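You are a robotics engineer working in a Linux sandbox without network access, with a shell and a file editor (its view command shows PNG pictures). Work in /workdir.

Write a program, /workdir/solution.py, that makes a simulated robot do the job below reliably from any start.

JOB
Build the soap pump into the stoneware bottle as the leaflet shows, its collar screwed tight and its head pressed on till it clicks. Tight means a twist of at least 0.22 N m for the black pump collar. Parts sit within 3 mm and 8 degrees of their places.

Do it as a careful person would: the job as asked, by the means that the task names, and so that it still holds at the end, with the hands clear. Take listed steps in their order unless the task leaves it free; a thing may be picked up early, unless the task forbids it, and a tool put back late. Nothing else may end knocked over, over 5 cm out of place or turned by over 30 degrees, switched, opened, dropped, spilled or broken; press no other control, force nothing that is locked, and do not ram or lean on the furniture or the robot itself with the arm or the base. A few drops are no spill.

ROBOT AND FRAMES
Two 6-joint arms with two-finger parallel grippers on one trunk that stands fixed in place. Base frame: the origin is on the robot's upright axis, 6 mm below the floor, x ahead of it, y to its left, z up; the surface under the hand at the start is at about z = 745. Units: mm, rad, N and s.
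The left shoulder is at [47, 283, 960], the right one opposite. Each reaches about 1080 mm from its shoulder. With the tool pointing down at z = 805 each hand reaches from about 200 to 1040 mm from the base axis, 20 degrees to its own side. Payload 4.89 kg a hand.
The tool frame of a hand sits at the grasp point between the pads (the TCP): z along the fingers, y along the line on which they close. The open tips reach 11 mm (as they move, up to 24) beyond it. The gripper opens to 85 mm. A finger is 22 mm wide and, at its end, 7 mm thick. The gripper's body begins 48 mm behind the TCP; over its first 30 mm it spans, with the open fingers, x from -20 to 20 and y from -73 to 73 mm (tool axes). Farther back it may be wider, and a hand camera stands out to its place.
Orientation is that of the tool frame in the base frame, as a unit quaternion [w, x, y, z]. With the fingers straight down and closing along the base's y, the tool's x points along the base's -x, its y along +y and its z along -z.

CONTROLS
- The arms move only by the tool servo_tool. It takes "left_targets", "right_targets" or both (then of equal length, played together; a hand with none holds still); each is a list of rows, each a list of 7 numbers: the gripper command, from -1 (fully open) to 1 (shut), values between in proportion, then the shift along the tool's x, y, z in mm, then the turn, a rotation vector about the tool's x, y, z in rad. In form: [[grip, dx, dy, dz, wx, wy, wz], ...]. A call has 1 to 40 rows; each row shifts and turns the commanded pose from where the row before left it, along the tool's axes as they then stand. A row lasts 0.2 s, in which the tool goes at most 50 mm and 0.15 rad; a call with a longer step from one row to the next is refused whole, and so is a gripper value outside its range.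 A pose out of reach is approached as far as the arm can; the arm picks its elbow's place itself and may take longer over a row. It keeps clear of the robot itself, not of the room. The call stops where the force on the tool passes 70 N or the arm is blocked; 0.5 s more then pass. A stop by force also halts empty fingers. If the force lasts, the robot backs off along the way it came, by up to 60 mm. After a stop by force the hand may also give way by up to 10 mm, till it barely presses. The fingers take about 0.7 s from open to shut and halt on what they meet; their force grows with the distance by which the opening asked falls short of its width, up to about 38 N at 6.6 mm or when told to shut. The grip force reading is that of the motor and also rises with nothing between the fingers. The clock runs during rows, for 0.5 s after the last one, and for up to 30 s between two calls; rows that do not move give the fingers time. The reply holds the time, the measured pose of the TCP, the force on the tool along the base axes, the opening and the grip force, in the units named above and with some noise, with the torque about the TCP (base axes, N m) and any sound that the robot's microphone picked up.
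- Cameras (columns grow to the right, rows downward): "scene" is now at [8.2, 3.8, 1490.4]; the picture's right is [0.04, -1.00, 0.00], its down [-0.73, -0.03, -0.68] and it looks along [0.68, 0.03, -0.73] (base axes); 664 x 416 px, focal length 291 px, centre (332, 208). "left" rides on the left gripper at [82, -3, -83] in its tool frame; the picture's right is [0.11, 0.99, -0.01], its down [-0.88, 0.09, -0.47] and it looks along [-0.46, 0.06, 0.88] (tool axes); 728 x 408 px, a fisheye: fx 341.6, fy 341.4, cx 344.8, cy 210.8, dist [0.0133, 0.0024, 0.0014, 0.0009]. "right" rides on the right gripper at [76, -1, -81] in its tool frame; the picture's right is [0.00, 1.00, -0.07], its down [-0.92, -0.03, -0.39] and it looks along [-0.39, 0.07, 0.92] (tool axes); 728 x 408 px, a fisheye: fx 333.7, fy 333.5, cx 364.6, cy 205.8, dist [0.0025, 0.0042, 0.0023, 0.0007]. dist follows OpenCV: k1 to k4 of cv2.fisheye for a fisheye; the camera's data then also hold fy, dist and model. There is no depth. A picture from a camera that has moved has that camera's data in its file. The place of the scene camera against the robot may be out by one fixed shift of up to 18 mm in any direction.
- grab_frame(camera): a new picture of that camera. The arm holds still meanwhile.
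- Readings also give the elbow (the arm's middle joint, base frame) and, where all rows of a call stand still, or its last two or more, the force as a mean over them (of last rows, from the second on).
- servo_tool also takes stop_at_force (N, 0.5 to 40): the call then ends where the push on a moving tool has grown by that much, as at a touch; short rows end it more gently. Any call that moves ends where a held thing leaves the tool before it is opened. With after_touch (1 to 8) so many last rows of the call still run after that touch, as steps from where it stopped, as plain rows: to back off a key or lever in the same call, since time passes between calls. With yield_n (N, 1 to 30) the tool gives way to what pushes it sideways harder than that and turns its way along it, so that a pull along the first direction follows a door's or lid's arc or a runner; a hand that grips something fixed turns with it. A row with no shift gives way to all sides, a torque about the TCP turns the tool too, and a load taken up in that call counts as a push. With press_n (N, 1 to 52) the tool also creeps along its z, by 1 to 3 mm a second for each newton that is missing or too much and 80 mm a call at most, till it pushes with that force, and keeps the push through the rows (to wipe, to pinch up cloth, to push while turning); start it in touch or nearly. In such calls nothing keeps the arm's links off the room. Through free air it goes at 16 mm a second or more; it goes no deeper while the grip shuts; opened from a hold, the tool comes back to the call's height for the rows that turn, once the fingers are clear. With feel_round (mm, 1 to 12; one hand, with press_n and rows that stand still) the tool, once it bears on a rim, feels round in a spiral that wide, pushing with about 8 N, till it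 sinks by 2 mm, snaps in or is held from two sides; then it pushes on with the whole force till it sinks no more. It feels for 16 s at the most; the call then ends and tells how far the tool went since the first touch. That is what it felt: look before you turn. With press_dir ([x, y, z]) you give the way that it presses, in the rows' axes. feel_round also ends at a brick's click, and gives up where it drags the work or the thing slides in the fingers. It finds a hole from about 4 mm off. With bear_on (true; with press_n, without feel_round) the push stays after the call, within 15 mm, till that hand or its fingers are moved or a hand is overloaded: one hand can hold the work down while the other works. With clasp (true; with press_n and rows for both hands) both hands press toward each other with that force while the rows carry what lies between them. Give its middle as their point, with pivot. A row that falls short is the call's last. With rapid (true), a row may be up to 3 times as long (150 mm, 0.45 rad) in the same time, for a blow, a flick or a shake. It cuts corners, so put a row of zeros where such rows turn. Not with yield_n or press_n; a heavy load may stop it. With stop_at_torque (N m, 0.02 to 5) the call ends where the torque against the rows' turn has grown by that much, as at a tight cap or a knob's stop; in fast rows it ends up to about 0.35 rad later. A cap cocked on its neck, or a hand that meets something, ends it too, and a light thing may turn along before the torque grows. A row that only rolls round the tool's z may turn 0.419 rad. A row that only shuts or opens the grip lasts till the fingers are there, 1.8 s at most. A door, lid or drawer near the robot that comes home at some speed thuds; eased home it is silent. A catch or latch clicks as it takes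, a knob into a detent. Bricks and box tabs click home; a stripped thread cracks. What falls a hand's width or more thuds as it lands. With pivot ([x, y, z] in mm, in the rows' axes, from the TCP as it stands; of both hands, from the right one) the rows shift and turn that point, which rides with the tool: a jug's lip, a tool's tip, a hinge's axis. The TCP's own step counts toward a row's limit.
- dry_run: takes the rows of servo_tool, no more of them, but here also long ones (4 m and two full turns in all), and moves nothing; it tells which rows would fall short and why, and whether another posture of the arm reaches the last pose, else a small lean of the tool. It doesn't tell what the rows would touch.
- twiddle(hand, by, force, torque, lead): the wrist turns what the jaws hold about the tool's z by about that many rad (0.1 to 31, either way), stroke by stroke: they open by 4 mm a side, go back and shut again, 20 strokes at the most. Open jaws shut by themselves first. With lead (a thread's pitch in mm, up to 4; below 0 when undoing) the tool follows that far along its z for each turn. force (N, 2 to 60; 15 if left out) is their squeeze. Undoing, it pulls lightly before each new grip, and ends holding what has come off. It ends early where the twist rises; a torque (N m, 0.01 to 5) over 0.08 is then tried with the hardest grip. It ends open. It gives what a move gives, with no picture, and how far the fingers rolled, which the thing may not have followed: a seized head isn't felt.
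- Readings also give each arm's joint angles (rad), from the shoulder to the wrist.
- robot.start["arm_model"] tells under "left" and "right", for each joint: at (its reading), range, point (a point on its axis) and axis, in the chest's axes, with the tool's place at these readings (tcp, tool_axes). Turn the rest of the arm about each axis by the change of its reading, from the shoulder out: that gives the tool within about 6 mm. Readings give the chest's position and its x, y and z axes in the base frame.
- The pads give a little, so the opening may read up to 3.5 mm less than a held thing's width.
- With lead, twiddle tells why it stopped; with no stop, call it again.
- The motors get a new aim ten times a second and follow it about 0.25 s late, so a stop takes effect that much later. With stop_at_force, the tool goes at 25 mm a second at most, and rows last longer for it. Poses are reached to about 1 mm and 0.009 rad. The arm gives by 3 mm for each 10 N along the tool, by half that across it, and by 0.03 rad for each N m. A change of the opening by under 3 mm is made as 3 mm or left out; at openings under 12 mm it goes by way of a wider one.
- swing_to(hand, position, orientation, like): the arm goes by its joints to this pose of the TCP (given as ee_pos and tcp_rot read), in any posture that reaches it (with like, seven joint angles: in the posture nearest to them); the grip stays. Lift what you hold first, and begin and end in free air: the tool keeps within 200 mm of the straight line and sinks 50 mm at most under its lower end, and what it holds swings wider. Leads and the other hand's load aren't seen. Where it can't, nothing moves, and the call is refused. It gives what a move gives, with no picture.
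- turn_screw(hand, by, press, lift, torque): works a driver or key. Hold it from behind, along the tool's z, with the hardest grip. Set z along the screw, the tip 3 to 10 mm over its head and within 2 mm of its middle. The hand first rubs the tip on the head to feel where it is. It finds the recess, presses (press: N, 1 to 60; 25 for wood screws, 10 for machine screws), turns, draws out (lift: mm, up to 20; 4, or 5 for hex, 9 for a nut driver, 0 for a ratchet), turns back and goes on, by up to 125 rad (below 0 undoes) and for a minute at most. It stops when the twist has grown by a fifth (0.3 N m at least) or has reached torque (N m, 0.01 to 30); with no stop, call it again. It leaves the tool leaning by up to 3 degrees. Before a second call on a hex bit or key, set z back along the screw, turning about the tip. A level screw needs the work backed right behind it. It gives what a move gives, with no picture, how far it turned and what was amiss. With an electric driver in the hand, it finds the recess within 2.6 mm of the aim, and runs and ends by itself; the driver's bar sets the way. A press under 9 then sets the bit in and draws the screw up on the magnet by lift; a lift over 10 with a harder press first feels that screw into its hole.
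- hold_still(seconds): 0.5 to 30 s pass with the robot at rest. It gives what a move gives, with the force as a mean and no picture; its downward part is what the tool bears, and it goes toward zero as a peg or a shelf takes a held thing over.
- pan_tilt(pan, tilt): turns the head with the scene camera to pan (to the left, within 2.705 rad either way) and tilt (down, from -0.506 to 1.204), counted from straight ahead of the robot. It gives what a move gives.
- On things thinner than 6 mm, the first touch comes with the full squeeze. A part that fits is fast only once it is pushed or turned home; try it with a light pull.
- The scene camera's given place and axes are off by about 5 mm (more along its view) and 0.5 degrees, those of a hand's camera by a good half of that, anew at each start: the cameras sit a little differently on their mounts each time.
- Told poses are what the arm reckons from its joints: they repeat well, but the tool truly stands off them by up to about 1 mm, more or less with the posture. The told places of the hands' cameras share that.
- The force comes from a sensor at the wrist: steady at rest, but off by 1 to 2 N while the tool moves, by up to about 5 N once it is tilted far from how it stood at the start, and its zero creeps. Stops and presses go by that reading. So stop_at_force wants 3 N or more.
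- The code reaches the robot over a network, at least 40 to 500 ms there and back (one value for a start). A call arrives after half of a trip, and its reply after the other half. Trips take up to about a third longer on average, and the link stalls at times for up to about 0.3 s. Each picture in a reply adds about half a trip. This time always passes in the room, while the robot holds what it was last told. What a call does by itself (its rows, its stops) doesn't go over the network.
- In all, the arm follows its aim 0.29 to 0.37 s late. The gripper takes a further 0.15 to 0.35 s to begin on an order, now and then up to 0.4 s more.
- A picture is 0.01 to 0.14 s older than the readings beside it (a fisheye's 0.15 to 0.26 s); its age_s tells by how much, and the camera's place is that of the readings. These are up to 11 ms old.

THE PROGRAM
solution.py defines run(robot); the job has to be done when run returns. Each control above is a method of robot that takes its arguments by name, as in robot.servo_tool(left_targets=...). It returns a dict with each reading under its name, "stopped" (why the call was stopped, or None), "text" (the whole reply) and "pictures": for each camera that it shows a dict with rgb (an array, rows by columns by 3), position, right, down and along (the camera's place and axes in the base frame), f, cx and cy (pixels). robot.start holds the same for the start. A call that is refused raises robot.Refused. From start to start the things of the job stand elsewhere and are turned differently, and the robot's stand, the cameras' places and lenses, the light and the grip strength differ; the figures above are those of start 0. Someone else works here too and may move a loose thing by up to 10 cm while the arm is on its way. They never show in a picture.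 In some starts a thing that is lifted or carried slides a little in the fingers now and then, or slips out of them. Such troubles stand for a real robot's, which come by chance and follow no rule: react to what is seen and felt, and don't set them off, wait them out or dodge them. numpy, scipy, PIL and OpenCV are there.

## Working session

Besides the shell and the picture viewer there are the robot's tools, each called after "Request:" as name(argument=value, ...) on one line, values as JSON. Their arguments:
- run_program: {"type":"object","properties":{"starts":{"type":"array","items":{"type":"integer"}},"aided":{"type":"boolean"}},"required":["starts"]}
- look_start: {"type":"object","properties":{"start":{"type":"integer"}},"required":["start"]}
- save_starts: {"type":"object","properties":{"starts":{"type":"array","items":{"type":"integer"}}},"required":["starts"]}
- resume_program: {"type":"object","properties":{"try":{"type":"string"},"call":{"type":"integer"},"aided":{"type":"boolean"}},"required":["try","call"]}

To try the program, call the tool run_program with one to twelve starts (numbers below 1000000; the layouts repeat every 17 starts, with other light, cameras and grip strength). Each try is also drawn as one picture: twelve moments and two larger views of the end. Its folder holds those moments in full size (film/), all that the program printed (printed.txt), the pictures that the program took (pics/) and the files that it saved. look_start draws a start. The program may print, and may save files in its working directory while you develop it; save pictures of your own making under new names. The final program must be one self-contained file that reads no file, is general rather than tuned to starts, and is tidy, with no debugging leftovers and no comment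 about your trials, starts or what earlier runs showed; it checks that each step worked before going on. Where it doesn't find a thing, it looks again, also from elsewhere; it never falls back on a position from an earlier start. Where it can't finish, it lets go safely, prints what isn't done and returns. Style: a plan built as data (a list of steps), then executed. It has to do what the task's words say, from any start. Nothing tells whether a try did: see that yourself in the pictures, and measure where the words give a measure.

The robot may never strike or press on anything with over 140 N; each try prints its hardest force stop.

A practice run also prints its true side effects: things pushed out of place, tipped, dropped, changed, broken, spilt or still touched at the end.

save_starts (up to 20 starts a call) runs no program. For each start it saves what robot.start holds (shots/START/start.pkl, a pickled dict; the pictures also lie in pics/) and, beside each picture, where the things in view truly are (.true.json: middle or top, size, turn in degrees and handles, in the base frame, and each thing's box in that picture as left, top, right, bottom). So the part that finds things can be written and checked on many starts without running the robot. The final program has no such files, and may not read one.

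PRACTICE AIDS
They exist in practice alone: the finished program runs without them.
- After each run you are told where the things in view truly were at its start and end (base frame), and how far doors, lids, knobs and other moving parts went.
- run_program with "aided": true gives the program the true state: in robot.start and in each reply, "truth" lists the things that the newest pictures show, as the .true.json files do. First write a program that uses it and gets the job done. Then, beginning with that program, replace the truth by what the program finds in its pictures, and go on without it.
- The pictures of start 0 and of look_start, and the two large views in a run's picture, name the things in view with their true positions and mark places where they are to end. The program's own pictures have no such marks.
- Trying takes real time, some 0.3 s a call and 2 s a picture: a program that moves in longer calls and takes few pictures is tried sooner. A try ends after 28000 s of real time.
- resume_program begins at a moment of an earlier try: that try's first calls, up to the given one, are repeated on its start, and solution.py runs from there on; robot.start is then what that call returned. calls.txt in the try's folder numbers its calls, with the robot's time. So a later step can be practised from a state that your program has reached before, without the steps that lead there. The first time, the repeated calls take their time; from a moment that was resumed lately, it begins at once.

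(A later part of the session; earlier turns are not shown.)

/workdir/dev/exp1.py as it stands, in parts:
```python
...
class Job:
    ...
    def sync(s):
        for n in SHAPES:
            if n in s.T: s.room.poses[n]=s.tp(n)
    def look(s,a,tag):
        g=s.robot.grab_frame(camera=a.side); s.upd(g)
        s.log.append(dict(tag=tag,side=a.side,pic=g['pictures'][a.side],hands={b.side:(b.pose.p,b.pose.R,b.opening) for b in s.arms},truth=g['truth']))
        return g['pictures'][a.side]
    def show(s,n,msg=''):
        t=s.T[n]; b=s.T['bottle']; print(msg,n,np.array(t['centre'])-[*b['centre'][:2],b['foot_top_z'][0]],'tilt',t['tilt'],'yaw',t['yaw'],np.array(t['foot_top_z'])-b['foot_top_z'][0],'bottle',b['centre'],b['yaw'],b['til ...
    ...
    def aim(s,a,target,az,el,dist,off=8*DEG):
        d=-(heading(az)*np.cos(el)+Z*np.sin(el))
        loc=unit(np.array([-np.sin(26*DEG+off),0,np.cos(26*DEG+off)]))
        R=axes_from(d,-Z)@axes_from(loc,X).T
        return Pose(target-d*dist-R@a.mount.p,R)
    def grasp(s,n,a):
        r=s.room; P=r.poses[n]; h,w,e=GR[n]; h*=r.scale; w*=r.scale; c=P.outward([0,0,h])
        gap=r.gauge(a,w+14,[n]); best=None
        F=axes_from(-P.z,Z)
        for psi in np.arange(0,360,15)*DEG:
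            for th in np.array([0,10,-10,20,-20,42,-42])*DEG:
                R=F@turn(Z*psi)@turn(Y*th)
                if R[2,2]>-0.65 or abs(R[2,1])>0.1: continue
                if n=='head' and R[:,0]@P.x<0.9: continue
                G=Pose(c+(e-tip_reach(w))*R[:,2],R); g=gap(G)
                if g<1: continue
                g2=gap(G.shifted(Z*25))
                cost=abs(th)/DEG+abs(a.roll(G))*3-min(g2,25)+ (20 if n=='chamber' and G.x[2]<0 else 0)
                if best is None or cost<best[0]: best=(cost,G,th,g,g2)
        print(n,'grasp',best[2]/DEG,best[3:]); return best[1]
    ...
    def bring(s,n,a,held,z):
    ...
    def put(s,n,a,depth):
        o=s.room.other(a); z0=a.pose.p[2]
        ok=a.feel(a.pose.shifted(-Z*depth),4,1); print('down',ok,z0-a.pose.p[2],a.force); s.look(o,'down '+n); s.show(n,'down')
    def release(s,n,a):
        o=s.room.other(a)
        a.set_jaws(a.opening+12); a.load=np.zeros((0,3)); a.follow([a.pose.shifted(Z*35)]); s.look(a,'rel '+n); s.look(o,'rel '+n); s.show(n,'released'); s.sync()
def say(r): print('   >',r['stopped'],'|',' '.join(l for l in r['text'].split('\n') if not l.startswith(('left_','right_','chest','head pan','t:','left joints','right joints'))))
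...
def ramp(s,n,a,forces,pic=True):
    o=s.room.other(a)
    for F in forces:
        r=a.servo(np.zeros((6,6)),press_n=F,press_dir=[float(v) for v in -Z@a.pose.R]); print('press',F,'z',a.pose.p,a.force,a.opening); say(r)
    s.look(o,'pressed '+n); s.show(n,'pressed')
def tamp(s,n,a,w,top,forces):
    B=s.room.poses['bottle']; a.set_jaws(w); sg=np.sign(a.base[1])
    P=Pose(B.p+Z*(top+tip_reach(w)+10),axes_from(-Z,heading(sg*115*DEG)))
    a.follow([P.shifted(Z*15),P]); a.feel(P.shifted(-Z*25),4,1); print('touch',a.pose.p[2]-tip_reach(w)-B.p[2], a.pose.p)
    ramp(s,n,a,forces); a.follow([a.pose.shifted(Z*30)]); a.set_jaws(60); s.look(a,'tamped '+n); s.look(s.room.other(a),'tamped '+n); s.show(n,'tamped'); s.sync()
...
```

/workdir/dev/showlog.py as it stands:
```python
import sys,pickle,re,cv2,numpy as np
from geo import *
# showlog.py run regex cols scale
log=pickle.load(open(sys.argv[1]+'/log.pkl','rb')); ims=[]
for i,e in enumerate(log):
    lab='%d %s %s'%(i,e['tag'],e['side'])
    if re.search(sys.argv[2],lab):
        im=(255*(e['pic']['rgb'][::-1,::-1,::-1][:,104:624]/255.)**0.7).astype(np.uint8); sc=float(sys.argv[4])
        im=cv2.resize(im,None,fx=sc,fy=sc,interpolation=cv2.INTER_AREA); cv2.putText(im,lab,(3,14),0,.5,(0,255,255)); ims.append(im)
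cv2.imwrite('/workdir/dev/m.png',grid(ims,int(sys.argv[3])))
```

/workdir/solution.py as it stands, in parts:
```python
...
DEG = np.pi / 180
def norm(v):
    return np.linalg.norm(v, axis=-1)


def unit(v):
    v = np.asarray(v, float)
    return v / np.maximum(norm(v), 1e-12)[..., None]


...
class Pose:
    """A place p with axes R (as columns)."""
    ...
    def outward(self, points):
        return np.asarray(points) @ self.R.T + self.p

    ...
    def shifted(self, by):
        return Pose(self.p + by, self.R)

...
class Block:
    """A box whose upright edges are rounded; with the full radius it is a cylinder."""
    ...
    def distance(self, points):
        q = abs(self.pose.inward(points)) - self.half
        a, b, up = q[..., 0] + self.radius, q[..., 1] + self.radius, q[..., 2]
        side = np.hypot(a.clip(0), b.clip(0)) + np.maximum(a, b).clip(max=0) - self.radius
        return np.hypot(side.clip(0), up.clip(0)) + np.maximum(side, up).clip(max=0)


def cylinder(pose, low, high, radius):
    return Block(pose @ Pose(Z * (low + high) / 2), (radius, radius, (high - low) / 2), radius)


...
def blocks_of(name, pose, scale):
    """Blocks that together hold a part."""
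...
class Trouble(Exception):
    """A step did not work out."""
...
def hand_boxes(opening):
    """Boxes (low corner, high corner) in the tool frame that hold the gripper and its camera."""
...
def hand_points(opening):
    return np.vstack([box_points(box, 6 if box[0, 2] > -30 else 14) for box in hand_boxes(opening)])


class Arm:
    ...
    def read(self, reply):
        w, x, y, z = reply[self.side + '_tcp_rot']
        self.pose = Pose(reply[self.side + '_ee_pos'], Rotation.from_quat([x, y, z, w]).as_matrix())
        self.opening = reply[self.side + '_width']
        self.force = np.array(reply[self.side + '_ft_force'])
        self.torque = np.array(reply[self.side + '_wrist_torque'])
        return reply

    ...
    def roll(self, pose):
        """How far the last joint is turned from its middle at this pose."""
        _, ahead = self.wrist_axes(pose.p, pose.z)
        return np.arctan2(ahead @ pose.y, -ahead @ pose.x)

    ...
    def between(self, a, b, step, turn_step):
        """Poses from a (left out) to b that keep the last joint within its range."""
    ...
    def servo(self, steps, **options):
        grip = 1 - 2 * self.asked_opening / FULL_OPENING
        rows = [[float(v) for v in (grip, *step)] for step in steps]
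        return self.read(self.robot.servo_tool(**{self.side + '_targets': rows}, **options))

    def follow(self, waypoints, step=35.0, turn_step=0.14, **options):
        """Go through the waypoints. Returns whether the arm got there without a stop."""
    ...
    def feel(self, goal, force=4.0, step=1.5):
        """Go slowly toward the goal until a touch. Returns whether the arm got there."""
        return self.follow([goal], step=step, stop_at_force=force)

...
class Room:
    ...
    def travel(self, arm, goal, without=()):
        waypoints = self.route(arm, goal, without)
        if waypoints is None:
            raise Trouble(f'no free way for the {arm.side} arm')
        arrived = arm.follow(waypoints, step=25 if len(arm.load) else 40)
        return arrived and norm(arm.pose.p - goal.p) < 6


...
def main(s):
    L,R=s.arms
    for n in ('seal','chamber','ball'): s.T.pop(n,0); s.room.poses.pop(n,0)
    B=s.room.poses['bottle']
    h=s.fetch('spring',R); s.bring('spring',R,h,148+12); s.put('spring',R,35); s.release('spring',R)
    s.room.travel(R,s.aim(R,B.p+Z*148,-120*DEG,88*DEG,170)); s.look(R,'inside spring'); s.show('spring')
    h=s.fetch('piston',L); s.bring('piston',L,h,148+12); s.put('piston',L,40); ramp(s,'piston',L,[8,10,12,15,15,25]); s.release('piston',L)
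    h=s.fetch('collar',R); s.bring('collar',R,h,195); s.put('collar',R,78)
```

Request:
resume_program(try="011_start39", call=100, aided=true)

```text
start 39: the program ran to its end; ended at 290 s after 83 calls; force stops 0; side effects: sp collar is still touched; picture: runs/012_start39/film.png
truly, at the start (base frame, mm): red neck seal middle [572.0, -138.0, 760.0], turned -76.0 degrees; white pump chamber middle [821.0, 80.0, 764.0], turned -64.0 degrees; steel valve ball middle [638.0, 110.0, 772.0], turned -98.0 degrees; pump spring middle [650.0, -202.0, 768.0], turned -143.0 degrees; blue piston middle [747.0, 139.0, 783.0], turned 43.0 degrees; yellow lock sleeve middle [505.0, -160.0, 754.0], turned 74.0 degrees; black pump collar middle [806.0, -159.0, 769.0], turned 84.0 degrees; black pump head middle [533.0, -297.0, 766.0], turned -174.0 degrees; stoneware bottle middle [642.0, -77.0, 822.0], turned -98.0 degrees; pump parts board middle [695.0, -84.0, 778.0], turned -98.0 degrees
truly, at the end (base frame, mm): red neck seal middle [643.0, -76.0, 887.0], turned -12.0 degrees; white pump chamber middle [642.0, -77.0, 837.0], turned 12.0 degrees; pump spring middle [649.0, -200.0, 768.0], turned -153.0 degrees; yellow lock sleeve middle [505.0, -160.0, 754.0], turned 74.0 degrees; black pump collar middle [643.0, -77.0, 920.0], turned 138.0 degrees; black pump head middle [533.0, -297.0, 766.0], turned -174.0 degrees; stoneware bottle middle [642.0, -76.0, 822.0], turned -98.0 degrees; pump parts board middle [695.0, -84.0, 778.0], turned -98.0 degrees; pump leaflet middle [963.0, -70.0, 879.0], turned -97.0 degrees
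spring grasp 0.0 (np.float64(17.894088303682178), np.float64(26.9091428987651))
spring width 16.0 nominal 15.957199999999998 36.7
   > None | 
lifted 16.0
travel False
obs True
over spring [   7. -124.   13.] tilt 0 yaw -153.0 [ 0. 27.] bottle [642.0, -76.0, 822.0] -98.0 0
over spring [   7. -124.   13.] tilt 0 yaw -153.0 [ 0. 27.] bottle [642.0, -76.0, 822.0] -98.0 0
down True 33.799999999999955 [ 0.  -2.2  2.5]
down spring [   7. -124.   13.] tilt 0 yaw -153.0 [ 0. 27.] bottle [642.0, -76.0, 822.0] -98.0 0
released spring [   7. -124.   13.] tilt 0 yaw -153.0 [ 0. 27.] bottle [642.0, -76.0, 822.0] -98.0 0
 spring [   7. -124.   13.] tilt 0 yaw -153.0 [ 0. 27.] bottle [642.0, -76.0, 822.0] -98.0 0
piston grasp 0.0 (np.float64(16.31635433375456), np.float64(18.132881831303546))
piston width 10.5 nominal 10.897599999999999 36.7
   > None | 
lifted 10.5
travel True
obs True
over piston [  0.   0. 188.] tilt 0 yaw -97.0 [160. 217.] bottle [642.0, -76.0, 822.0] -98.0 0
over piston [  0.   0. 186.] tilt 0 yaw -97.0 [158. 214.] bottle [642.0, -76.0, 822.0] -98.0 0
down False 14.100000000000023 [1.1 0.1 1. ]
down piston [  0.  -1. 172.] tilt 0 yaw -97.0 [144. 200.] bottle [642.0, -76.0, 822.0] -98.0 0
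press 8 z [642.1 -75.7 957.9] [2.7 0.3 5.9] 10.5
   > None | 
press 10 z [642.3 -75.8 951.2] [0.6 0.  4.9] 10.5
   > None | 
press 12 z [641.9 -75.7 943.4] [2.  0.4 5.4] 10.5
   > None | 
press 15 z [642.3 -75.7 931.1] [1.1 0.1 4.8] 10.5
   > None | 
press 15 z [642.2 -75.6 927. ] [ 1.   0.5 14.8] 10.5
   > None | 
press 25 z [642.3 -75.5 926.8] [ 0.  -0.2 24.3] 10.5
   > None | 
pressed piston [  0.  -1. 138.] tilt 0 yaw -97.0 [110. 167.] bottle [642.0, -76.0, 822.0] -98.0 0
released piston [  0.  -1. 139.] tilt 0 yaw -97.0 [111. 167.] bottle [642.0, -76.0, 822.0] -98.0 0
collar grasp 0.0 (np.float64(9.029786645604258), np.float64(34.02978664560426))
collar width 43.7 nominal 43.785 36.5
   > None | 
lifted 43.7
travel True
obs True
over collar [  0.   0. 209.] tilt 0 yaw 134.0 [195. 224.] bottle [642.0, -76.0, 822.0] -98.0 0
over collar [  0.   0. 208.] tilt 0 yaw 134.0 [193. 222.] bottle [642.0, -76.0, 822.0] -98.0 0
down False 43.19999999999993 [ 2.2 -0.6 -0.3]
down collar [  1.  -1. 165.] tilt 0 yaw 138.0 [150. 180.] bottle [642.0, -76.0, 822.0] -98.0 0
```

```bash
cd /workdir; d=$(ls -d runs/* | tail -1); tail -1 $d/calls.txt
```

```text
183 290.0 s grab_frame
```

```bash
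cd /workdir && cat src/[a-d]_*.py dev/exp1.py > solution.py && cat >> solution.py <<'EOF'
def main(s):
    L,R=s.arms
    for n in ('seal','chamber','ball'): s.T.pop(n,0); s.room.poses.pop(n,0)
    B=s.room.poses['bottle']
    def fetch(n,a):
        for k in range(3):
            h=s.fetch(n,a); z=a.pose.p[2]; r=a.servo([[*(Z*20@a.pose.R),0,0,0]]*7); say(r); print('rose',a.pose.p[2]-z,a.opening)
            if not r['stopped']: return h
            a.load=np.zeros((0,3)); s.look(a,'lost'); s.sync()
    h=fetch('spring',R); s.bring('spring',R,h,148+12); s.put('spring',R,35); s.release('spring',R)
    s.room.travel(R,s.aim(R,B.p+Z*148,-120*DEG,88*DEG,170)); s.look(R,'inside spring'); s.show('spring')
    h=fetch('piston',L); s.bring('piston',L,h,148+12); s.put('piston',L,40); ramp(s,'piston',L,[8,10,10,12,12,15,25]); s.release('piston',L)
    h=fetch('collar',R); s.bring('collar',R,h,195); s.put('collar',R,78)
EOF
```

```text
(no output)
```

Request:
resume_program(try="011_start39", call=100, aided=true)

```text
start 39: the program ran to its end; ended at 311 s after 119 calls; force stops 0; side effects: sp collar is still touched; picture: runs/013_start39/film.png
truly, at the start (base frame, mm): red neck seal middle [572.0, -138.0, 760.0], turned -76.0 degrees; white pump chamber middle [821.0, 80.0, 764.0], turned -64.0 degrees; steel valve ball middle [638.0, 110.0, 772.0], turned -98.0 degrees; pump spring middle [650.0, -202.0, 768.0], turned -143.0 degrees; blue piston middle [747.0, 139.0, 783.0], turned 43.0 degrees; yellow lock sleeve middle [505.0, -160.0, 754.0], turned 74.0 degrees; black pump collar middle [806.0, -159.0, 769.0], turned 84.0 degrees; black pump head middle [533.0, -297.0, 766.0], turned -174.0 degrees; stoneware bottle middle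 [642.0, -77.0, 822.0], turned -98.0 degrees; pump parts board middle [695.0, -84.0, 778.0], turned -98.0 degrees
truly, at the end (base frame, mm): red neck seal middle [643.0, -76.0, 887.0], turned -12.0 degrees; white pump chamber middle [643.0, -77.0, 837.0], turned 11.0 degrees; blue piston middle [643.0, -77.0, 910.0], turned -97.0 degrees; yellow lock sleeve middle [505.0, -160.0, 754.0], turned 74.0 degrees; black pump collar middle [642.0, -77.0, 927.0], turned 144.0 degrees; black pump head middle [533.0, -297.0, 766.0], turned -174.0 degrees; stoneware bottle middle [642.0, -77.0, 822.0], turned -98.0 degrees; pump parts board middle [695.0, -84.0, 778.0], turned -98.0 degrees; pump leaflet middle [963.0, -70.0, 879.0], turned -97.0 degrees
tilt 0 yaw -97.0 [158. 214.] bottle [642.0, -76.0, 822.0] -98.0 0
down False 13.799999999999955 [ 1.6 -0.4  1.3]
down piston [  0.   0. 172.] tilt 0 yaw -97.0 [144. 200.] bottle [642.0, -76.0, 822.0] -98.0 0
press 8 z [642.1 -75.  958.1] [0.9 0.  5.8] 10.5
   > None | 
press 10 z [642.  -75.  952.7] [ 1.8 -0.5  4.9] 10.5
   > None | 
press 10 z [641.9 -75.1 947. ] [1.5 0.2 5.2] 10.5
   > None | 
press 12 z [641.9 -75.  944.7] [ 1.3  1.  12. ] 10.5
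   > None | 
press 12 z [641.8 -75.  944.7] [ 1.   1.2 11.9] 10.5
   > None | 
press 15 z [641.9 -75.1 944.7] [ 1.   1.3 13.9] 10.5
   > None | 
press 25 z [642.1 -75.3 944.5] [-0.4  2.3 25.1] 10.5
   > None | 
pressed piston [  0.   0. 155.] tilt 0 yaw -97.0 [127. 183.] bottle [642.0, -77.0, 822.0] -98.0 0
released piston [  1.   0. 155.] tilt 0 yaw -97.0 [127. 184.] bottle [642.0, -77.0, 822.0] -98.0 0
collar grasp 0.0 (np.float64(9.029786645604258), np.float64(34.02978664560426))
collar width 43.7 nominal 43.785 36.2
   > None | 
lifted 43.7
   > stopped in row 5 (right hand): the held thing left the tool; the commanded pose is now the measured one | stopped in row 5 (right hand): the held thing left the tool; the commanded pose is now the measured one
rose 95.90000000000009 0.0
collar grasp 0.0 (np.float64(9.029786645604258), np.float64(34.02978664560426))
collar width 43.7 nominal 43.785 36.1
   > None | 
lifted 43.7
   > stopped in row 4 (right hand): the held thing left the tool; the commanded pose is now the measured one | stopped in row 4 (right hand): the held thing left the tool; the commanded pose is now the measured one
rose 75.60000000000002 21.8
collar grasp 0.0 (np.float64(9.029786645604258), np.float64(34.02978664560426))
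collar width 42.9 nominal 43.785 36.4
   > stopped in row 4 (right hand): the held thing left the tool; the commanded pose is now the measured one | stopped in row 4 (right hand): the held thing left the tool; the commanded pose is now the measured one
lifted 18.7
collar grasp 0.0 (np.float64(9.029786645604258), np.float64(34.02978664560426))
collar width 42.9 nominal 43.785 36.9
   > None | 
lifted 42.9
   > None | 
rose 139.79999999999995 42.9
travel True
obs True
over collar [  0.  -1. 211.] tilt 0 yaw 144.0 [196. 225.] bottle [642.0, -77.0, 822.0] -98.0 0
over collar [  0.   0. 209.] tilt 0 yaw 144.0 [194. 223.] bottle [642.0, -77.0, 822.0] -98.0 0
down False 36.5 [ 1.8 -0.9  0. ]
down collar [  0.   0. 172.] tilt 0 yaw 144.0 [157. 187.] bottle [642.0, -77.0, 822.0] -98.0 0
```

```bash
cd /workdir; d=$(ls -d runs/* | tail -1); tail -1 $d/calls.txt; head -8 $d/printed.txt
```

```text
219 311.0 s grab_frame
spring grasp 0.0 (np.float64(17.894088303682178), np.float64(26.9091428987651))
spring width 16.0 nominal 15.957199999999998 36.8
   > None | 
lifted 16.0
   > None | 
rose 140.19999999999993 16.0
travel True
obs True
```

```bash
cd /workdir && cat src/[a-d]_*.py dev/exp1.py > solution.py && cat >> solution.py <<'EOF'
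def main(s):
    L,R=s.arms; R.asked_opening=0
    for n in ('seal','chamber','ball','spring','piston'): s.room.poses.pop(n,0)
    for i in range(3):
        z0=R.pose.p[2]; ok=R.feel(R.pose.shifted(-Z*40),10,1); print('down',ok,z0-R.pose.p[2],R.force)
        if z0-R.pose.p[2]<1: break
    ramp(s,'collar',R,[5,12])
    print('roll',R.roll(R.pose)); z0=R.pose.p[2]
    for i in range(10):
        r=R.servo([[0,0,0,0,0,0.2]]*2,press_n=6,stop_at_torque=0.3); print('%.2f'%R.roll(R.pose),'%.1f'%(R.pose.p[2]-z0),R.force,R.torque,r['stopped'])
        if R.roll(R.pose)>2.5: break
    s.look(L,'t'); s.show('collar')
    for i in range(4):
        r=R.read(s.robot.twiddle(hand='right',by=3.14,force=30,torque=0.3,lead=3)); say(r); print(R.pose.p[2]-z0,R.roll(R.pose),R.opening,r['t']); s.look(L,'t'); s.show('collar')
EOF
```

```text
(no output)
```

Request:
resume_program(try="013_start39", call=219, aided=true)

```text
start 39: the program ran to its end; ended at 357 s after 27 calls; force stops 0; side effects: the hand isn't clear of sp piston; sp collar was dropped, not set down; picture: runs/014_start39/film.png
truly, at the start (base frame, mm): red neck seal middle [572.0, -138.0, 760.0], turned -76.0 degrees; white pump chamber middle [821.0, 80.0, 764.0], turned -64.0 degrees; steel valve ball middle [638.0, 110.0, 772.0], turned -98.0 degrees; pump spring middle [650.0, -202.0, 768.0], turned -143.0 degrees; blue piston middle [747.0, 139.0, 783.0], turned 43.0 degrees; yellow lock sleeve middle [505.0, -160.0, 754.0], turned 74.0 degrees; black pump collar middle [806.0, -159.0, 769.0], turned 84.0 degrees; black pump head middle [533.0, -297.0, 766.0], turned -174.0 degrees; stoneware bottle middle [642.0, -77.0, 822.0], turned -98.0 degrees; pump parts board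 middle [695.0, -84.0, 778.0], turned -98.0 degrees
truly, at the end (base frame, mm): red neck seal middle [643.0, -76.0, 887.0], turned -12.0 degrees; white pump chamber middle [643.0, -77.0, 837.0], turned 10.0 degrees; blue piston middle [643.0, -77.0, 910.0], turned -104.0 degrees; yellow lock sleeve middle [505.0, -160.0, 754.0], turned 74.0 degrees; black pump collar middle [807.0, -159.0, 769.0], turned 84.0 degrees; black pump head middle [533.0, -297.0, 766.0], turned -174.0 degrees; stoneware bottle middle [642.0, -77.0, 822.0], turned -98.0 degrees; pump parts board middle [695.0, -84.0, 778.0], turned -98.0 degrees; pump leaflet middle [963.0, -70.0, 879.0], turned -97.0 degrees
down True 39.89999999999998 [ 0.5 -0.7  0.2]
down True 39.700000000000045 [ 0.5 -0.3  0.2]
down False 5.699999999999932 [ 0.1 -0.4  1.8]
press 5 z [642.  -75.8 962.2] [ 0.5 -0.6  5. ] 0.0
   > None | 
press 12 z [642.1 -75.7 961.9] [-0.7 -1.3 12.8] 0.0
   > None | 
pressed collar [165. -82.  14.] tilt 0 yaw 84.0 [ 0. 29.] bottle [642.0, -77.0, 822.0] -98.0 0
roll -0.8076713071803712
-0.42 0.2 [1.1 0.  6.7] [0.05 0.   0.05] None
-0.02 0.2 [ 0.5 -0.4  4.3] [0.01 0.05 0.03] None
0.38 0.3 [0.7 0.7 4.6] [0.04 0.08 0.04] None
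0.79 0.2 [0.6 0.3 4.4] [0.09 0.04 0.04] None
0.86 0.5 [ 0.2 -0.4  1.5] [0.02 0.03 0.03] stopped in row 2 (right hand): the torque grew by the amount asked; the commanded pose is now the measured one
0.90 0.6 [ 0.3 -0.6  0.8] [0.08 0.03 0.01] stopped in row 2 (right hand): the torque grew by the amount asked; the commanded pose is now the measured one
0.96 0.2 [ 0.4 -1.4  1.1] [0.13 0.1  0.02] stopped in row 2 (right hand): the torque grew by the amount asked; the commanded pose is now the measured one
1.02 0.4 [ 0.  -1.3  1.1] [0.08 0.   0.03] stopped in row 2 (right hand): the torque grew by the amount asked; the commanded pose is now the measured one
1.10 0.3 [ 0.9 -0.9  0.5] [0.11 0.11 0.02] stopped in row 2 (right hand): the torque grew by the amount asked; the commanded pose is now the measured one
1.48 0.2 [-0.1 -3.   6. ] [0.26 0.07 0.14] None
 collar [165. -82.  14.] tilt 0 yaw 84.0 [ 0. 29.] bottle [642.0, -77.0, 822.0] -98.0 0
   > the jaws are shut, and hold nothing | fingers rolled: 0.0 strokes: 0 stopped: the jaws are shut, and hold nothing
0.3000000000000682 1.484698119095516 0.0 350.0
 collar [165. -82.  14.] tilt 0 yaw 84.0 [ 0. 29.] bottle [642.0, -77.0, 822.0] -98.0 0
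   > the jaws are shut, and hold nothing | fingers rolled: 0.0 strokes: 0 stopped: the jaws are shut, and hold nothing
0.3000000000000682 1.4845528896325806 0.0 352.4
 collar [165. -82.  14.] tilt 0 yaw 84.0 [ 0. 29.] bottle [642.0, -77.0, 822.0] -98.0 0
   > the jaws are shut, and hold nothing | fingers rolled: 0.0 strokes: 0 stopped: the jaws are shut, and hold nothing
0.3000000000000682 1.4845528896325806 0.0 354.8
 collar [165. -82.  14.] tilt 0 yaw 84.0 [ 0. 29.] bottle [642.0, -77.0, 822.0] -98.0 0
   > the jaws are shut, and hold nothing | fingers rolled: 0.0 strokes: 0 stopped: the jaws are shut, and hold nothing
0.3000000000000682 1.4845528896325806 0.0 357.2
 collar [165. -82.  14.] tilt 0 yaw 84.0 [ 0. 29.] bottle [642.0, -77.0, 822.0] -98.0 0
```

```bash
cd /workdir && sed -i "s/a.pose.shifted(-Z\*depth),4,1)/a.pose.shifted(-Z*depth),10 if n in ('piston','collar','chamber') else 5,1)/" dev/exp1.py && cat src/[a-d]_*.py dev/exp1.py > solution.py && cat >> solution.py <<'EOF'
def main(s):
    L,R=s.arms
    h=s.fetch('seal',R); s.bring('seal',R,h,134+12); s.put('seal',R,20); s.release('seal',R); tamp(s,'seal',R,20,142,[45])
    h=s.fetch('chamber',L); s.bring('chamber',L,h,137+12); s.put('chamber',L,75); s.release('chamber',L)
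    B=s.room.poses['bottle']; s.room.travel(L,s.aim(L,B.p+Z*148,120*DEG,88*DEG,150)); s.look(L,'inside empty')
    h=s.fetch('ball',L); s.bring('ball',L,h,148+12); s.put('ball',L,20); s.release('ball',L)
    B=s.room.poses['bottle']; s.room.travel(L,s.aim(L,B.p+Z*148,120*DEG,88*DEG,150)); s.look(L,'inside ball'); s.show('ball')
    h=s.fetch('spring',R); s.bring('spring',R,h,148+12); s.put('spring',R,35); s.release('spring',R)
    s.room.travel(R,s.aim(R,B.p+Z*148,-120*DEG,88*DEG,150)); s.look(R,'inside spring'); s.show('spring')
    h=s.fetch('piston',L); s.bring('piston',L,h,148+12); s.put('piston',L,40); ramp(s,'piston',L,[15,15]); s.release('piston',L)
    h=s.fetch('collar',R); s.bring('collar',R,h,195); s.put('collar',R,78)
    ramp(s,'collar',R,[5,12])
    print('roll',R.roll(R.pose)); z0=R.pose.p[2]
    for i in range(8):
        r=R.servo([[0,0,0,0,0,0.2]]*2,press_n=6,stop_at_torque=0.3); print('%.2f'%R.roll(R.pose),'%.1f'%(R.pose.p[2]-z0),R.force,R.torque,r['stopped'])
        if R.roll(R.pose)>2.5: break
    s.look(L,'t'); s.show('collar')
    for i in range(3):
        r=R.read(s.robot.twiddle(hand='right',by=3.14,force=30,torque=0.3,lead=3)); say(r); print(R.pose.p[2]-z0,R.roll(R.pose),R.opening,r['t']); s.look(L,'t'); s.show('collar')
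EOF
```

```text
(no output)
```

Request:
run_program(starts=[5], aided=true)

```text
start 5: the program ran to its end; ended at 407 s after 195 calls; force stops 0; side effects: sp bottle tipped; the hand isn't clear of sp piston; picture: runs/015_start5/film.png
truly, at the start (base frame, mm): red neck seal middle [572.0, -138.0, 760.0], turned -76.0 degrees; white pump chamber middle [821.0, 79.0, 764.0], turned -64.0 degrees; steel valve ball middle [638.0, 110.0, 772.0], turned -98.0 degrees; pump spring middle [650.0, -202.0, 768.0], turned -143.0 degrees; blue piston middle [747.0, 139.0, 783.0], turned 43.0 degrees; yellow lock sleeve middle [505.0, -161.0, 754.0], turned 74.0 degrees; black pump collar middle [806.0, -159.0, 769.0], turned 84.0 degrees; black pump head middle [532.0, -297.0, 766.0], turned -174.0 degrees; stoneware bottle middle [642.0, -77.0, 822.0], turned -98.0 degrees; pump parts board middle [695.0, -84.0, 778.0], turned -98.0 degrees
truly, at the end (base frame, mm): red neck seal middle [656.0, 81.0, 782.0], turned -18.0 degrees; white pump chamber middle [641.0, 36.0, 777.0], turned -16.0 degrees; steel valve ball middle [863.0, -52.0, 751.0], turned -89.0 degrees; blue piston middle [640.0, 15.0, 867.0], turned -165.0 degrees; yellow lock sleeve middle [505.0, -161.0, 754.0], turned 74.0 degrees; black pump collar middle [639.0, 15.0, 841.0], turned -147.0 degrees; black pump head middle [532.0, -297.0, 766.0], turned -174.0 degrees; stoneware bottle middle [636.0, 19.0, 783.0], turned -17.0 degrees; pump parts board middle [695.0, -84.0, 778.0], turned -98.0 degrees; pump leaflet middle [963.0, -70.0, 879.0], turned -97.0 degrees

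   > None | 
pressed piston [  0.   1. 112.] tilt 0 yaw -97.0 [ 84. 141.] bottle [636.0, 19.0, 783.0] -17.0 90
released piston [  0.   1. 112.] tilt 1 yaw -97.0 [ 83. 140.] bottle [636.0, 19.0, 783.0] -17.0 90
collar grasp 0.0 (np.float64(9.029786645604258), np.float64(34.02978664560426))
collar width 43.5 nominal 43.785 44.5
   > None | 
lifted 43.5
travel True
obs True
over collar [  0.   1. 172.] tilt 0 yaw 133.0 [157. 186.] bottle [636.0, 19.0, 783.0] -17.0 90
over collar [  1.  -1. 169.] tilt 0 yaw 133.0 [155. 184.] bottle [636.0, 19.0, 783.0] -17.0 90
down True 77.5 [0.2 0.2 0.1]
down collar [-1.  1. 90.] tilt 0 yaw 134.0 [ 75. 104.] bottle [636.0, 19.0, 783.0] -17.0 90
press 5 z [635.4  20.3 853.6] [ 0.3 -0.3  4.8] 43.5
   > None | 
press 12 z [635.9  20.1 853.5] [-0.1  0.5 11.3] 43.5
   > None | 
pressed collar [ 0.  1. 86.] tilt 0 yaw 134.0 [ 72. 101.] bottle [636.0, 19.0, 783.0] -17.0 90
roll -0.667452315347767
-0.27 0.0 [-0.7 -0.3  6. ] [ 0.   -0.08  0.02] None
0.13 0.0 [-0.3  0.4  4.6] [-0.09 -0.03 -0.01] None
0.53 0.0 [-0.1 -0.2  6.1] [-0.05 -0.05  0.01] None
0.88 0.1 [-0.8 -1.   0.8] [ 0.07 -0.09  0.11] stopped in row 2 (right hand): the torque grew by the amount asked; the commanded pose is now the measured one
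1.01 0.4 [-1.7 -1.5  0.8] [ 0.03 -0.26  0.14] stopped in row 2 (right hand): the torque grew by the amount asked; the commanded pose is now the measured one
1.10 0.2 [-2.  -3.2  0.4] [ 0.24 -0.31  0.22] stopped in row 2 (right hand): the torque grew by the amount asked; the commanded pose is now the measured one
1.20 -0.1 [ 0.  -3.5  0.4] [-0.01 -0.23  0.11] stopped in row 2 (right hand): the torque grew by the amount asked; the commanded pose is now the measured one
1.31 -0.2 [-0.3 -5.1  1. ] [-0.01 -0.19  0.17] stopped in row 2 (right hand): the torque grew by the amount asked; the commanded pose is now the measured one
 collar [ 1. -2. 86.] tilt 5 yaw 19.0 [ 69. 104.] bottle [636.0, 19.0, 783.0] -17.0 90
   > None | fingers rolled: 2.758 strokes: 4
-6.600000000000023 2.7262903264962426 85.1 358.3
 collar [ 4. -4. 87.] tilt 2 yaw -162.0 [ 71. 102.] bottle [636.0, 19.0, 783.0] -17.0 90
   > None | fingers rolled: 3.142 strokes: 2
-6.0 2.7296172973976915 64.3 377.6
 collar [ 4. -3. 86.] tilt 1 yaw 19.0 [ 71. 101.] bottle [636.0, 19.0, 783.0] -17.0 90
   > None | fingers rolled: 3.142 strokes: 3
-6.7999999999999545 -0.41004259582048425 64.0 407.1
 collar [ 3. -4. 86.] tilt 1 yaw -147.0 [ 71. 101.] bottle [636.0, 19.0, 783.0] -17.0 90
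```

```bash
cd /workdir; d=$(ls -d runs/* | tail -1); tail -22 $d/calls.txt | tr '\n' ';'; grep -E '^(down|released)' $d/printed.txt
```

```text
174 255.8 s servo_tool;175 264.6 s servo_tool;176 272.9 s servo_tool;177 273.0 s grab_frame;178 275.0 s servo_tool;179 276.9 s servo_tool;180 277.0 s grab_frame;181 278.2 s servo_tool;182 279.3 s servo_tool;183 280.5 s servo_tool;184 281.8 s servo_tool;185 282.9 s servo_tool;186 284.0 s servo_tool;187 285.1 s servo_tool;188 286.1 s servo_tool;189 286.2 s grab_frame;190 358.3 s twiddle;191 358.4 s grab_frame;192 377.6 s twiddle;193 377.8 s grab_frame;194 407.1 s twiddle;195 407.2 s grab_frame;down False 10.699999999999932 [0.1 0.6 0.4]
down seal [  1.   0. 138.] tilt 0 yaw -11.0 [133. 142.] bottle [642.0, -77.0, 822.0] -98.0 0
released seal [  1.   0. 138.] tilt 0 yaw -11.0 [133. 142.] bottle [642.0, -77.0, 822.0] -98.0 0
down False 60.799999999999955 [ 2.5 -1.9  0. ]
down chamber [ 1. -1. 90.] tilt 2 yaw 19.0 [ 23. 156.] bottle [641.0, -75.0, 822.0] -97.0 1
released chamber [ 1.  0. 82.] tilt 0 yaw 22.0 [ 16. 148.] bottle [642.0, -76.0, 822.0] -97.0 0
down True 19.600000000000023 [-0.3  0.3  0.6]
down ball [  1.   0. 103.] tilt 4 yaw -102.0 [ 97. 109.] bottle [635.0, 19.0, 783.0] 162.0 90
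released ball [159. -50.   5.] tilt 43 yaw -105.0 [-3. 13.] bottle [636.0, 19.0, 783.0] -17.0 90
down True 34.60000000000002 [-0.6  0.1 -0.1]
down spring [ 0.  0. 96.] tilt 0 yaw -94.0 [ 82. 109.] bottle [636.0, 19.0, 783.0] -17.0 90
released spring [ 1.  0. 70.] tilt 1 yaw -85.0 [56. 83.] bottle [636.0, 19.0, 783.0] -17.0 90
down False 35.10000000000002 [-0.1  0.   1.7]
down piston [ -1.   1. 112.] tilt 0 yaw -97.0 [ 83. 140.] bottle [636.0, 19.0, 783.0] -17.0 90
released piston [  0.   1. 112.] tilt 1 yaw -97.0 [ 83. 140.] bottle [636.0, 19.0, 783.0] -17.0 90
down True 77.5 [0.2 0.2 0.1]
down collar [-1.  1. 90.] tilt 0 yaw 134.0 [ 75. 104.] bottle [636.0, 19.0, 783.0] -17.0 90
```

```bash
cd /workdir && python3 - <<'EOF'
import pickle,numpy as np
np.set_printoptions(precision=2,suppress=True)
log=pickle.load(open('runs/015_start5/log.pkl','rb'))
g=[l.split()[0] for l in open('runs/015_start5/calls.txt') if 'grab' in l]
for i,e in enumerate(log[20:29],20):
    b=[t for t in e['truth'] if 'bottle' in t['name']]
    print(g[i],e['tag'],b and (b[0]['centre'],b[0]['tilt']),[(k,v[0],v[1][:,2],v[2]) for k,v in e['hands'].items()])
EOF
cd dev; python3 showlog.py ../runs/015_start5 '^(21|22|23|24) ' 4 0.8
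```

```text
57 down chamber ([641.0, -75.0, 822.0], 1) [('left', array([636.1, -63.3, 915.1]), array([ 0.28, -0.61, -0.74]), 32.8), ('right', array([ 616.2, -144.5,  957.1]), array([ 0.19,  0.52, -0.83]), 84.8)]
60 rel chamber ([642.0, -76.0, 822.0], 0) [('left', array([635.6, -62.9, 949.8]), array([ 0.28, -0.61, -0.74]), 44.8), ('right', array([ 616.2, -144.5,  957.1]), array([ 0.19,  0.52, -0.83]), 84.8)]
61 rel chamber ([642.0, -76.0, 822.0], 0) [('left', array([635.6, -62.9, 949.8]), array([ 0.28, -0.61, -0.74]), 44.8), ('right', array([ 616.2, -144.5,  957.1]), array([ 0.19,  0.52, -0.83]), 84.8)]
63 inside empty ([642.0, -76.0, 822.0], 0) [('left', array([648.7, -91.3, 942.9]), array([-0.22,  0.38, -0.9 ]), 44.8), ('right', array([ 616.2, -144.5,  957.1]), array([ 0.19,  0.52, -0.83]), 84.8)]
67 pre ball ([647.0, 18.0, 783.0], 90) [('left', array([637.4, 110.2, 838.3]), array([-0.,  0., -1.]), 24.3), ('right', array([ 519.2, -400.2, 1080.5]), array([-0.,  0., -1.]), 84.8)]
70 at ball ([640.0, 26.0, 792.0], 104) [('left', array([638.4, 109.1, 799.4]), array([ 0.,  0., -1.]), 25.9), ('right', array([ 519.2, -400.2, 1080.5]), array([-0.,  0., -1.]), 84.8)]
74 lost ([635.0, 19.0, 783.0], 90) [('left', array([637.6, 109.7, 826.7]), array([ 0.,  0., -1.]), 0.0), ('right', array([ 519.2, -400.2, 1080.5]), array([-0.,  0., -1.]), 84.8)]
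78 pre ball ([635.0, 19.0, 783.0], 90) [('left', array([637.8, 110.8, 837.6]), array([ 0.,  0., -1.]), 24.8), ('right', array([ 520.5, -400.4, 1080.3]), array([-0.,  0., -1.]), 84.8)]
81 at ball ([635.0, 19.0, 783.0], 90) [('left', array([638.4, 110.3, 791.8]), array([ 0.,  0., -1.]), 24.8), ('right', array([ 520.5, -400.4, 1080.3]), array([-0.,  0., -1.]), 84.8)]
```

View /workdir/dev/m.png

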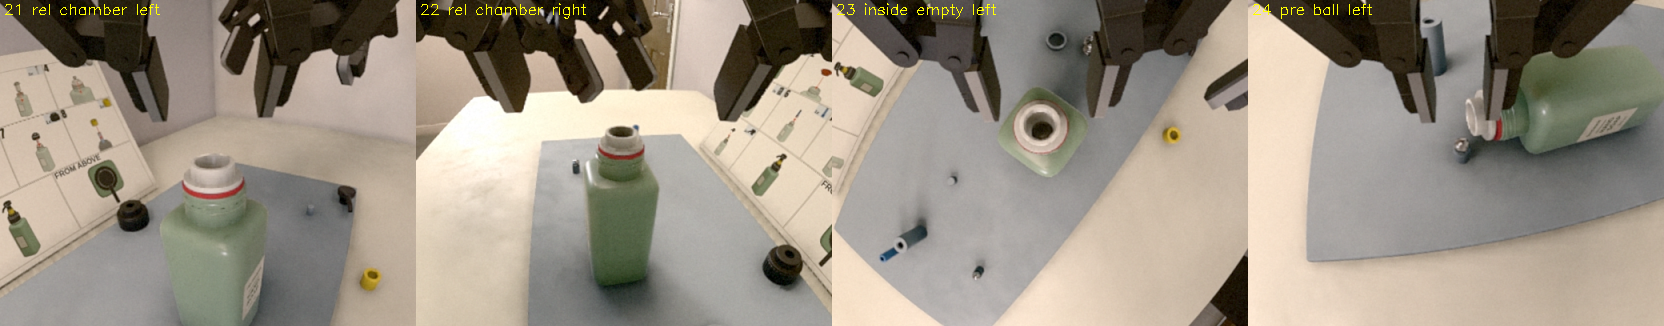

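```bash
cd /workdir && cat > src/d_room.py <<'EOF'
# ---------------------------------------------------------------- the room, and ways through it

FAR = 40.0            # gaps wider than this aren't told apart
TRAVEL_GAP = 24.0


class Room:
    """What is known of the things on the table, and where an arm can go among them."""

    def __init__(self, arms):
        self.arms = arms
        self.scale = 1.0
        self.table_z = None
        self.board = None
        self.furniture = []       # blocks: the table, the board with its pegs, the leaflet
        self.poses = {}           # the parts that stand or lie somewhere, by name

    def other(self, arm):
        return self.arms[arm is self.arms[0]]

    def blocks(self, without=()):
        return self.furniture + [block for name, pose in self.poses.items() if name not in without
                                 for block in blocks_of(name, pose, self.scale)]

    def gauge(self, arm, opening, without=(), load=None, other_pose=None):
        """A function that gives the gaps between the arm at a pose and each obstacle."""
        blocks = self.blocks(without)
        points = np.vstack([hand_points(opening), arm.load if load is None else load])
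        spread = norm(points + 50 * Z).max()
        other = self.other(arm)
        other_pose = other_pose or other.pose
        other_links = other.links(other_pose)
        blocks += [Block(other_pose @ Pose(box.mean(0)), (box[1] - box[0]) / 2 + 5)
                   for box in hand_boxes(other.opening)]
        blocks.append(cylinder(other_pose, -300, -95, 48))

        def gaps(pose):
            least = np.full(len(blocks) + 1, FAR)
            links = arm.links(pose)
            if links is None or abs(arm.roll(pose)) > arm.roll_limit + 0.02:
                return least - np.inf
            if other_links is not None:
                apart = norm(links[:, None, :3] - other_links[:, :3]) - links[:, 3:] - other_links[:, 3]
                least[-1] = min(FAR, apart.min() - 15)
            hand = pose.outward(points)
            centres = np.vstack([links[:, :3], pose.p - 50 * pose.z])
            for i, block in enumerate(blocks):
                away = block.distance(centres)
                least[i] = min(FAR, (away[:-1] - links[:, 3]).min())
                if away[-1] - spread < least[i]:
                    least[i] = min(least[i], block.distance(hand).min())
            return least
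        return gaps

    def route(self, arm, goal, without=()):
        """Waypoints to the goal that keep clear: straight if possible, else over the top."""
        gaps = self.gauge(arm, arm.opening, without)
        start = arm.pose
        at_start, at_goal = gaps(start).clip(-10), gaps(goal)
        if at_goal.min() < 1:
            return None

        def clear(pose, widening):
            wanted = np.minimum(at_start + widening * norm(pose.p - start.p),
                                at_goal + widening * norm(pose.p - goal.p))
            return (gaps(pose) >= wanted.clip(max=TRAVEL_GAP) - 1).all()

        routes = [[goal]]
        for rise, back in product((0, 50, 110, 180, 260), (0, 70, 160)):
            level = min(max(start.p[2], goal.p[2]) + rise, self.table_z + 440)
            routes.append([Pose([*(end.p - back * unit(end.p - arm.base))[:2], max(level, end.p[2])], end.R)
                           for end in (start, goal)] + [goal])
        for widening, waypoints in product((0.25, 0.06, 0), routes):
            if all(clear(pose, widening) for a, b in zip([start] + waypoints, waypoints)
                   for pose in arm.between(a, b, 15, 0.15)):
                return waypoints
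        return None

    def travel(self, arm, goal, without=()):
        waypoints = self.route(arm, goal, without)
        if waypoints is None:
            raise Trouble(f'no free way for the {arm.side} arm')
        arrived = arm.follow(waypoints, step=25 if len(arm.load) else 40)
        return arrived and norm(arm.pose.p - goal.p) < 6


EOF
sed -n '/^def main/,$p' solution.py > dev/main1.py; sed -i "s/B=s.room.poses\['bottle'\]; s.room.travel(L/s.park(R); B=s.room.poses['bottle']; s.room.travel(L/; s/^    s.room.travel(R,s.aim/    s.park(L); s.room.travel(R,s.aim/" dev/main1.py; cat src/[a-d]_*.py dev/exp1.py dev/main1.py > solution.py
```

```text
(no output)
```

Request:
run_program(starts=[5], aided=true)

```text
start 5: the program crashed; ended at 3 s after 4 calls; force stops 0; side effects: none; picture: runs/016_start5/film.png
truly, at the start (base frame, mm): red neck seal middle [572.0, -138.0, 760.0], turned -76.0 degrees; white pump chamber middle [821.0, 79.0, 764.0], turned -64.0 degrees; steel valve ball middle [638.0, 110.0, 772.0], turned -98.0 degrees; pump spring middle [650.0, -202.0, 768.0], turned -143.0 degrees; blue piston middle [747.0, 139.0, 783.0], turned 43.0 degrees; yellow lock sleeve middle [505.0, -161.0, 754.0], turned 74.0 degrees; black pump collar middle [806.0, -159.0, 769.0], turned 84.0 degrees; black pump head middle [532.0, -297.0, 766.0], turned -174.0 degrees; stoneware bottle middle [642.0, -77.0, 822.0], turned -98.0 degrees; pump parts board middle [695.0, -84.0, 778.0], turned -98.0 degrees
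truly, at the end (base frame, mm): red neck seal middle [572.0, -138.0, 760.0], turned -76.0 degrees; white pump chamber middle [821.0, 79.0, 764.0], turned -64.0 degrees; steel valve ball middle [638.0, 110.0, 772.0], turned -98.0 degrees; pump spring middle [650.0, -202.0, 768.0], turned -143.0 degrees; blue piston middle [747.0, 139.0, 783.0], turned 43.0 degrees; yellow lock sleeve middle [505.0, -161.0, 754.0], turned 74.0 degrees; black pump collar middle [806.0, -159.0, 769.0], turned 84.0 degrees; black pump head middle [532.0, -297.0, 766.0], turned -174.0 degrees; stoneware bottle middle [642.0, -77.0, 822.0], turned -98.0 degrees; pump parts board middle [695.0, -84.0, 778.0], turned -98.0 degrees
Traceback (most recent call last):
  File "solution.py", line 491, in run
    try: main(s)
         ~~~~^^^
  File "solution.py", line 506, in main
    h=s.fetch('seal',R); s.bring('seal',R,h,134+12); s.put('seal',R,20); s.release('seal',R); tamp(s,'seal',R,20,142,[45])
  File "solution.py", line 460, in fetch
    G=s.grasp(n,a); old=r.poses[n].p
  File "solution.py", line 450, in grasp
    if g<1: continue
       ^^^
ValueError: The truth value of an array with more than one element is ambiguous. Use a.any() or a.all()
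```

```bash
cd /workdir; d=$(ls -d runs/* | tail -1); tail -22 $d/calls.txt | tr '\n' ';'; grep -E '^(down|released)' $d/printed.txt | head -12
```

```text
1 0.1 s grab_frame;2 0.2 s grab_frame;3 1.4 s servo_tool;4 3.2 s servo_tool;
```

```bash
cd /workdir && sed -i "s/gap=r.gauge(a,w+14,\[n\])/gaps=r.gauge(a,w+14,[n]); gap=lambda p: gaps(p).min()/" dev/exp1.py; cat src/[a-d]_*.py dev/exp1.py dev/main1.py > solution.py
```

```text
(no output)
```

Request:
run_program(starts=[5], aided=true)

```text
start 5: the program crashed; ended at 20 s after 14 calls; force stops 0; side effects: sp seal is still touched; picture: runs/017_start5/film.png
truly, at the start (base frame, mm): red neck seal middle [572.0, -138.0, 760.0], turned -76.0 degrees; white pump chamber middle [821.0, 79.0, 764.0], turned -64.0 degrees; steel valve ball middle [638.0, 110.0, 772.0], turned -98.0 degrees; pump spring middle [650.0, -202.0, 768.0], turned -143.0 degrees; blue piston middle [747.0, 139.0, 783.0], turned 43.0 degrees; yellow lock sleeve middle [505.0, -161.0, 754.0], turned 74.0 degrees; black pump collar middle [806.0, -159.0, 769.0], turned 84.0 degrees; black pump head middle [532.0, -297.0, 766.0], turned -174.0 degrees; stoneware bottle middle [642.0, -77.0, 822.0], turned -98.0 degrees; pump parts board middle [695.0, -84.0, 778.0], turned -98.0 degrees
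truly, at the end (base frame, mm): red neck seal middle [643.0, -76.0, 905.0], turned -11.0 degrees; white pump chamber middle [821.0, 79.0, 764.0], turned -64.0 degrees; steel valve ball middle [638.0, 110.0, 772.0], turned -98.0 degrees; pump spring middle [650.0, -202.0, 768.0], turned -143.0 degrees; blue piston middle [747.0, 139.0, 783.0], turned 43.0 degrees; yellow lock sleeve middle [505.0, -161.0, 754.0], turned 74.0 degrees; black pump collar middle [806.0, -159.0, 769.0], turned 84.0 degrees; black pump head middle [532.0, -297.0, 766.0], turned -174.0 degrees; stoneware bottle middle [642.0, -77.0, 822.0], turned -98.0 degrees; pump parts board middle [695.0, -84.0, 778.0], turned -98.0 degrees; pump leaflet middle [963.0, -70.0, 879.0], turned -97.0 degrees
seal grasp 0.0 (np.float64(6.78232092200808), np.float64(19.43039890660808))
seal width 16.0 nominal 35.028 44.5
   > None | 
lifted 16.0
travel True
Traceback (most recent call last):
  File "solution.py", line 491, in run
    try: main(s)
         ~~~~^^^
  File "solution.py", line 506, in main
    h=s.fetch('seal',R); s.bring('seal',R,h,134+12); s.put('seal',R,20); s.release('seal',R); tamp(s,'seal',R,20,142,[45])
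                         ~~~~~~~^^^^^^^^^^^^^^^^^^^
  File "solution.py", line 475, in bring
    s.obs=s.aim(o,B.p+Z*(z+5),-sg*110*DEG,22*DEG,195); print('obs',r.travel(o,s.obs))
                                                                   ~~~~~~~~^^^^^^^^^
  File "solution.py", line 397, in travel
    raise Trouble(f'no free way for the {arm.side} arm')
<run_path>.Trouble: no free way for the left arm
```

```bash
cd /workdir; d=$(ls -d runs/* | tail -1); tail -22 $d/calls.txt | tr '\n' ';'; grep -E '^(down|released)' $d/printed.txt | head -12
```

```text
1 0.1 s grab_frame;2 0.2 s grab_frame;3 1.4 s servo_tool;4 3.2 s servo_tool;5 6.8 s servo_tool;6 6.9 s grab_frame;7 7.9 s servo_tool;8 9.8 s servo_tool;9 9.9 s grab_frame;10 11.9 s servo_tool;11 12.8 s servo_tool;12 14.3 s servo_tool;13 19.2 s servo_tool;14 20.3 s servo_tool;
```

```bash
cd /workdir && python3 - <<'EOF'
s=open('dev/exp1.py').read()
s=s.replace("s.obs=s.aim(o,B.p+Z*(z+5),-sg*110*DEG,22*DEG,195); print('obs',r.travel(o,s.obs))","""gaps=r.gauge(o,85)
        for dist,az,el in product((185,200,215,230,250,280),(100,115,130,85),(18,26)):
            s.obs=s.aim(o,B.p+Z*(z+5),-sg*az*DEG,el*DEG,dist)
            if gaps(s.obs).min()>12 and r.gauge(o,85,other_pose=a.pose.shifted(-Z*dict(chamber=130,collar=75).get(n,30)))(s.obs).min()>12: break
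        print('obs',dist,az,el,r.travel(o,s.obs))""")
open('dev/exp1.py','w').write(s)
EOF
cat src/[a-d]_*.py dev/exp1.py dev/main1.py > solution.py
```

```text
(no output)
```

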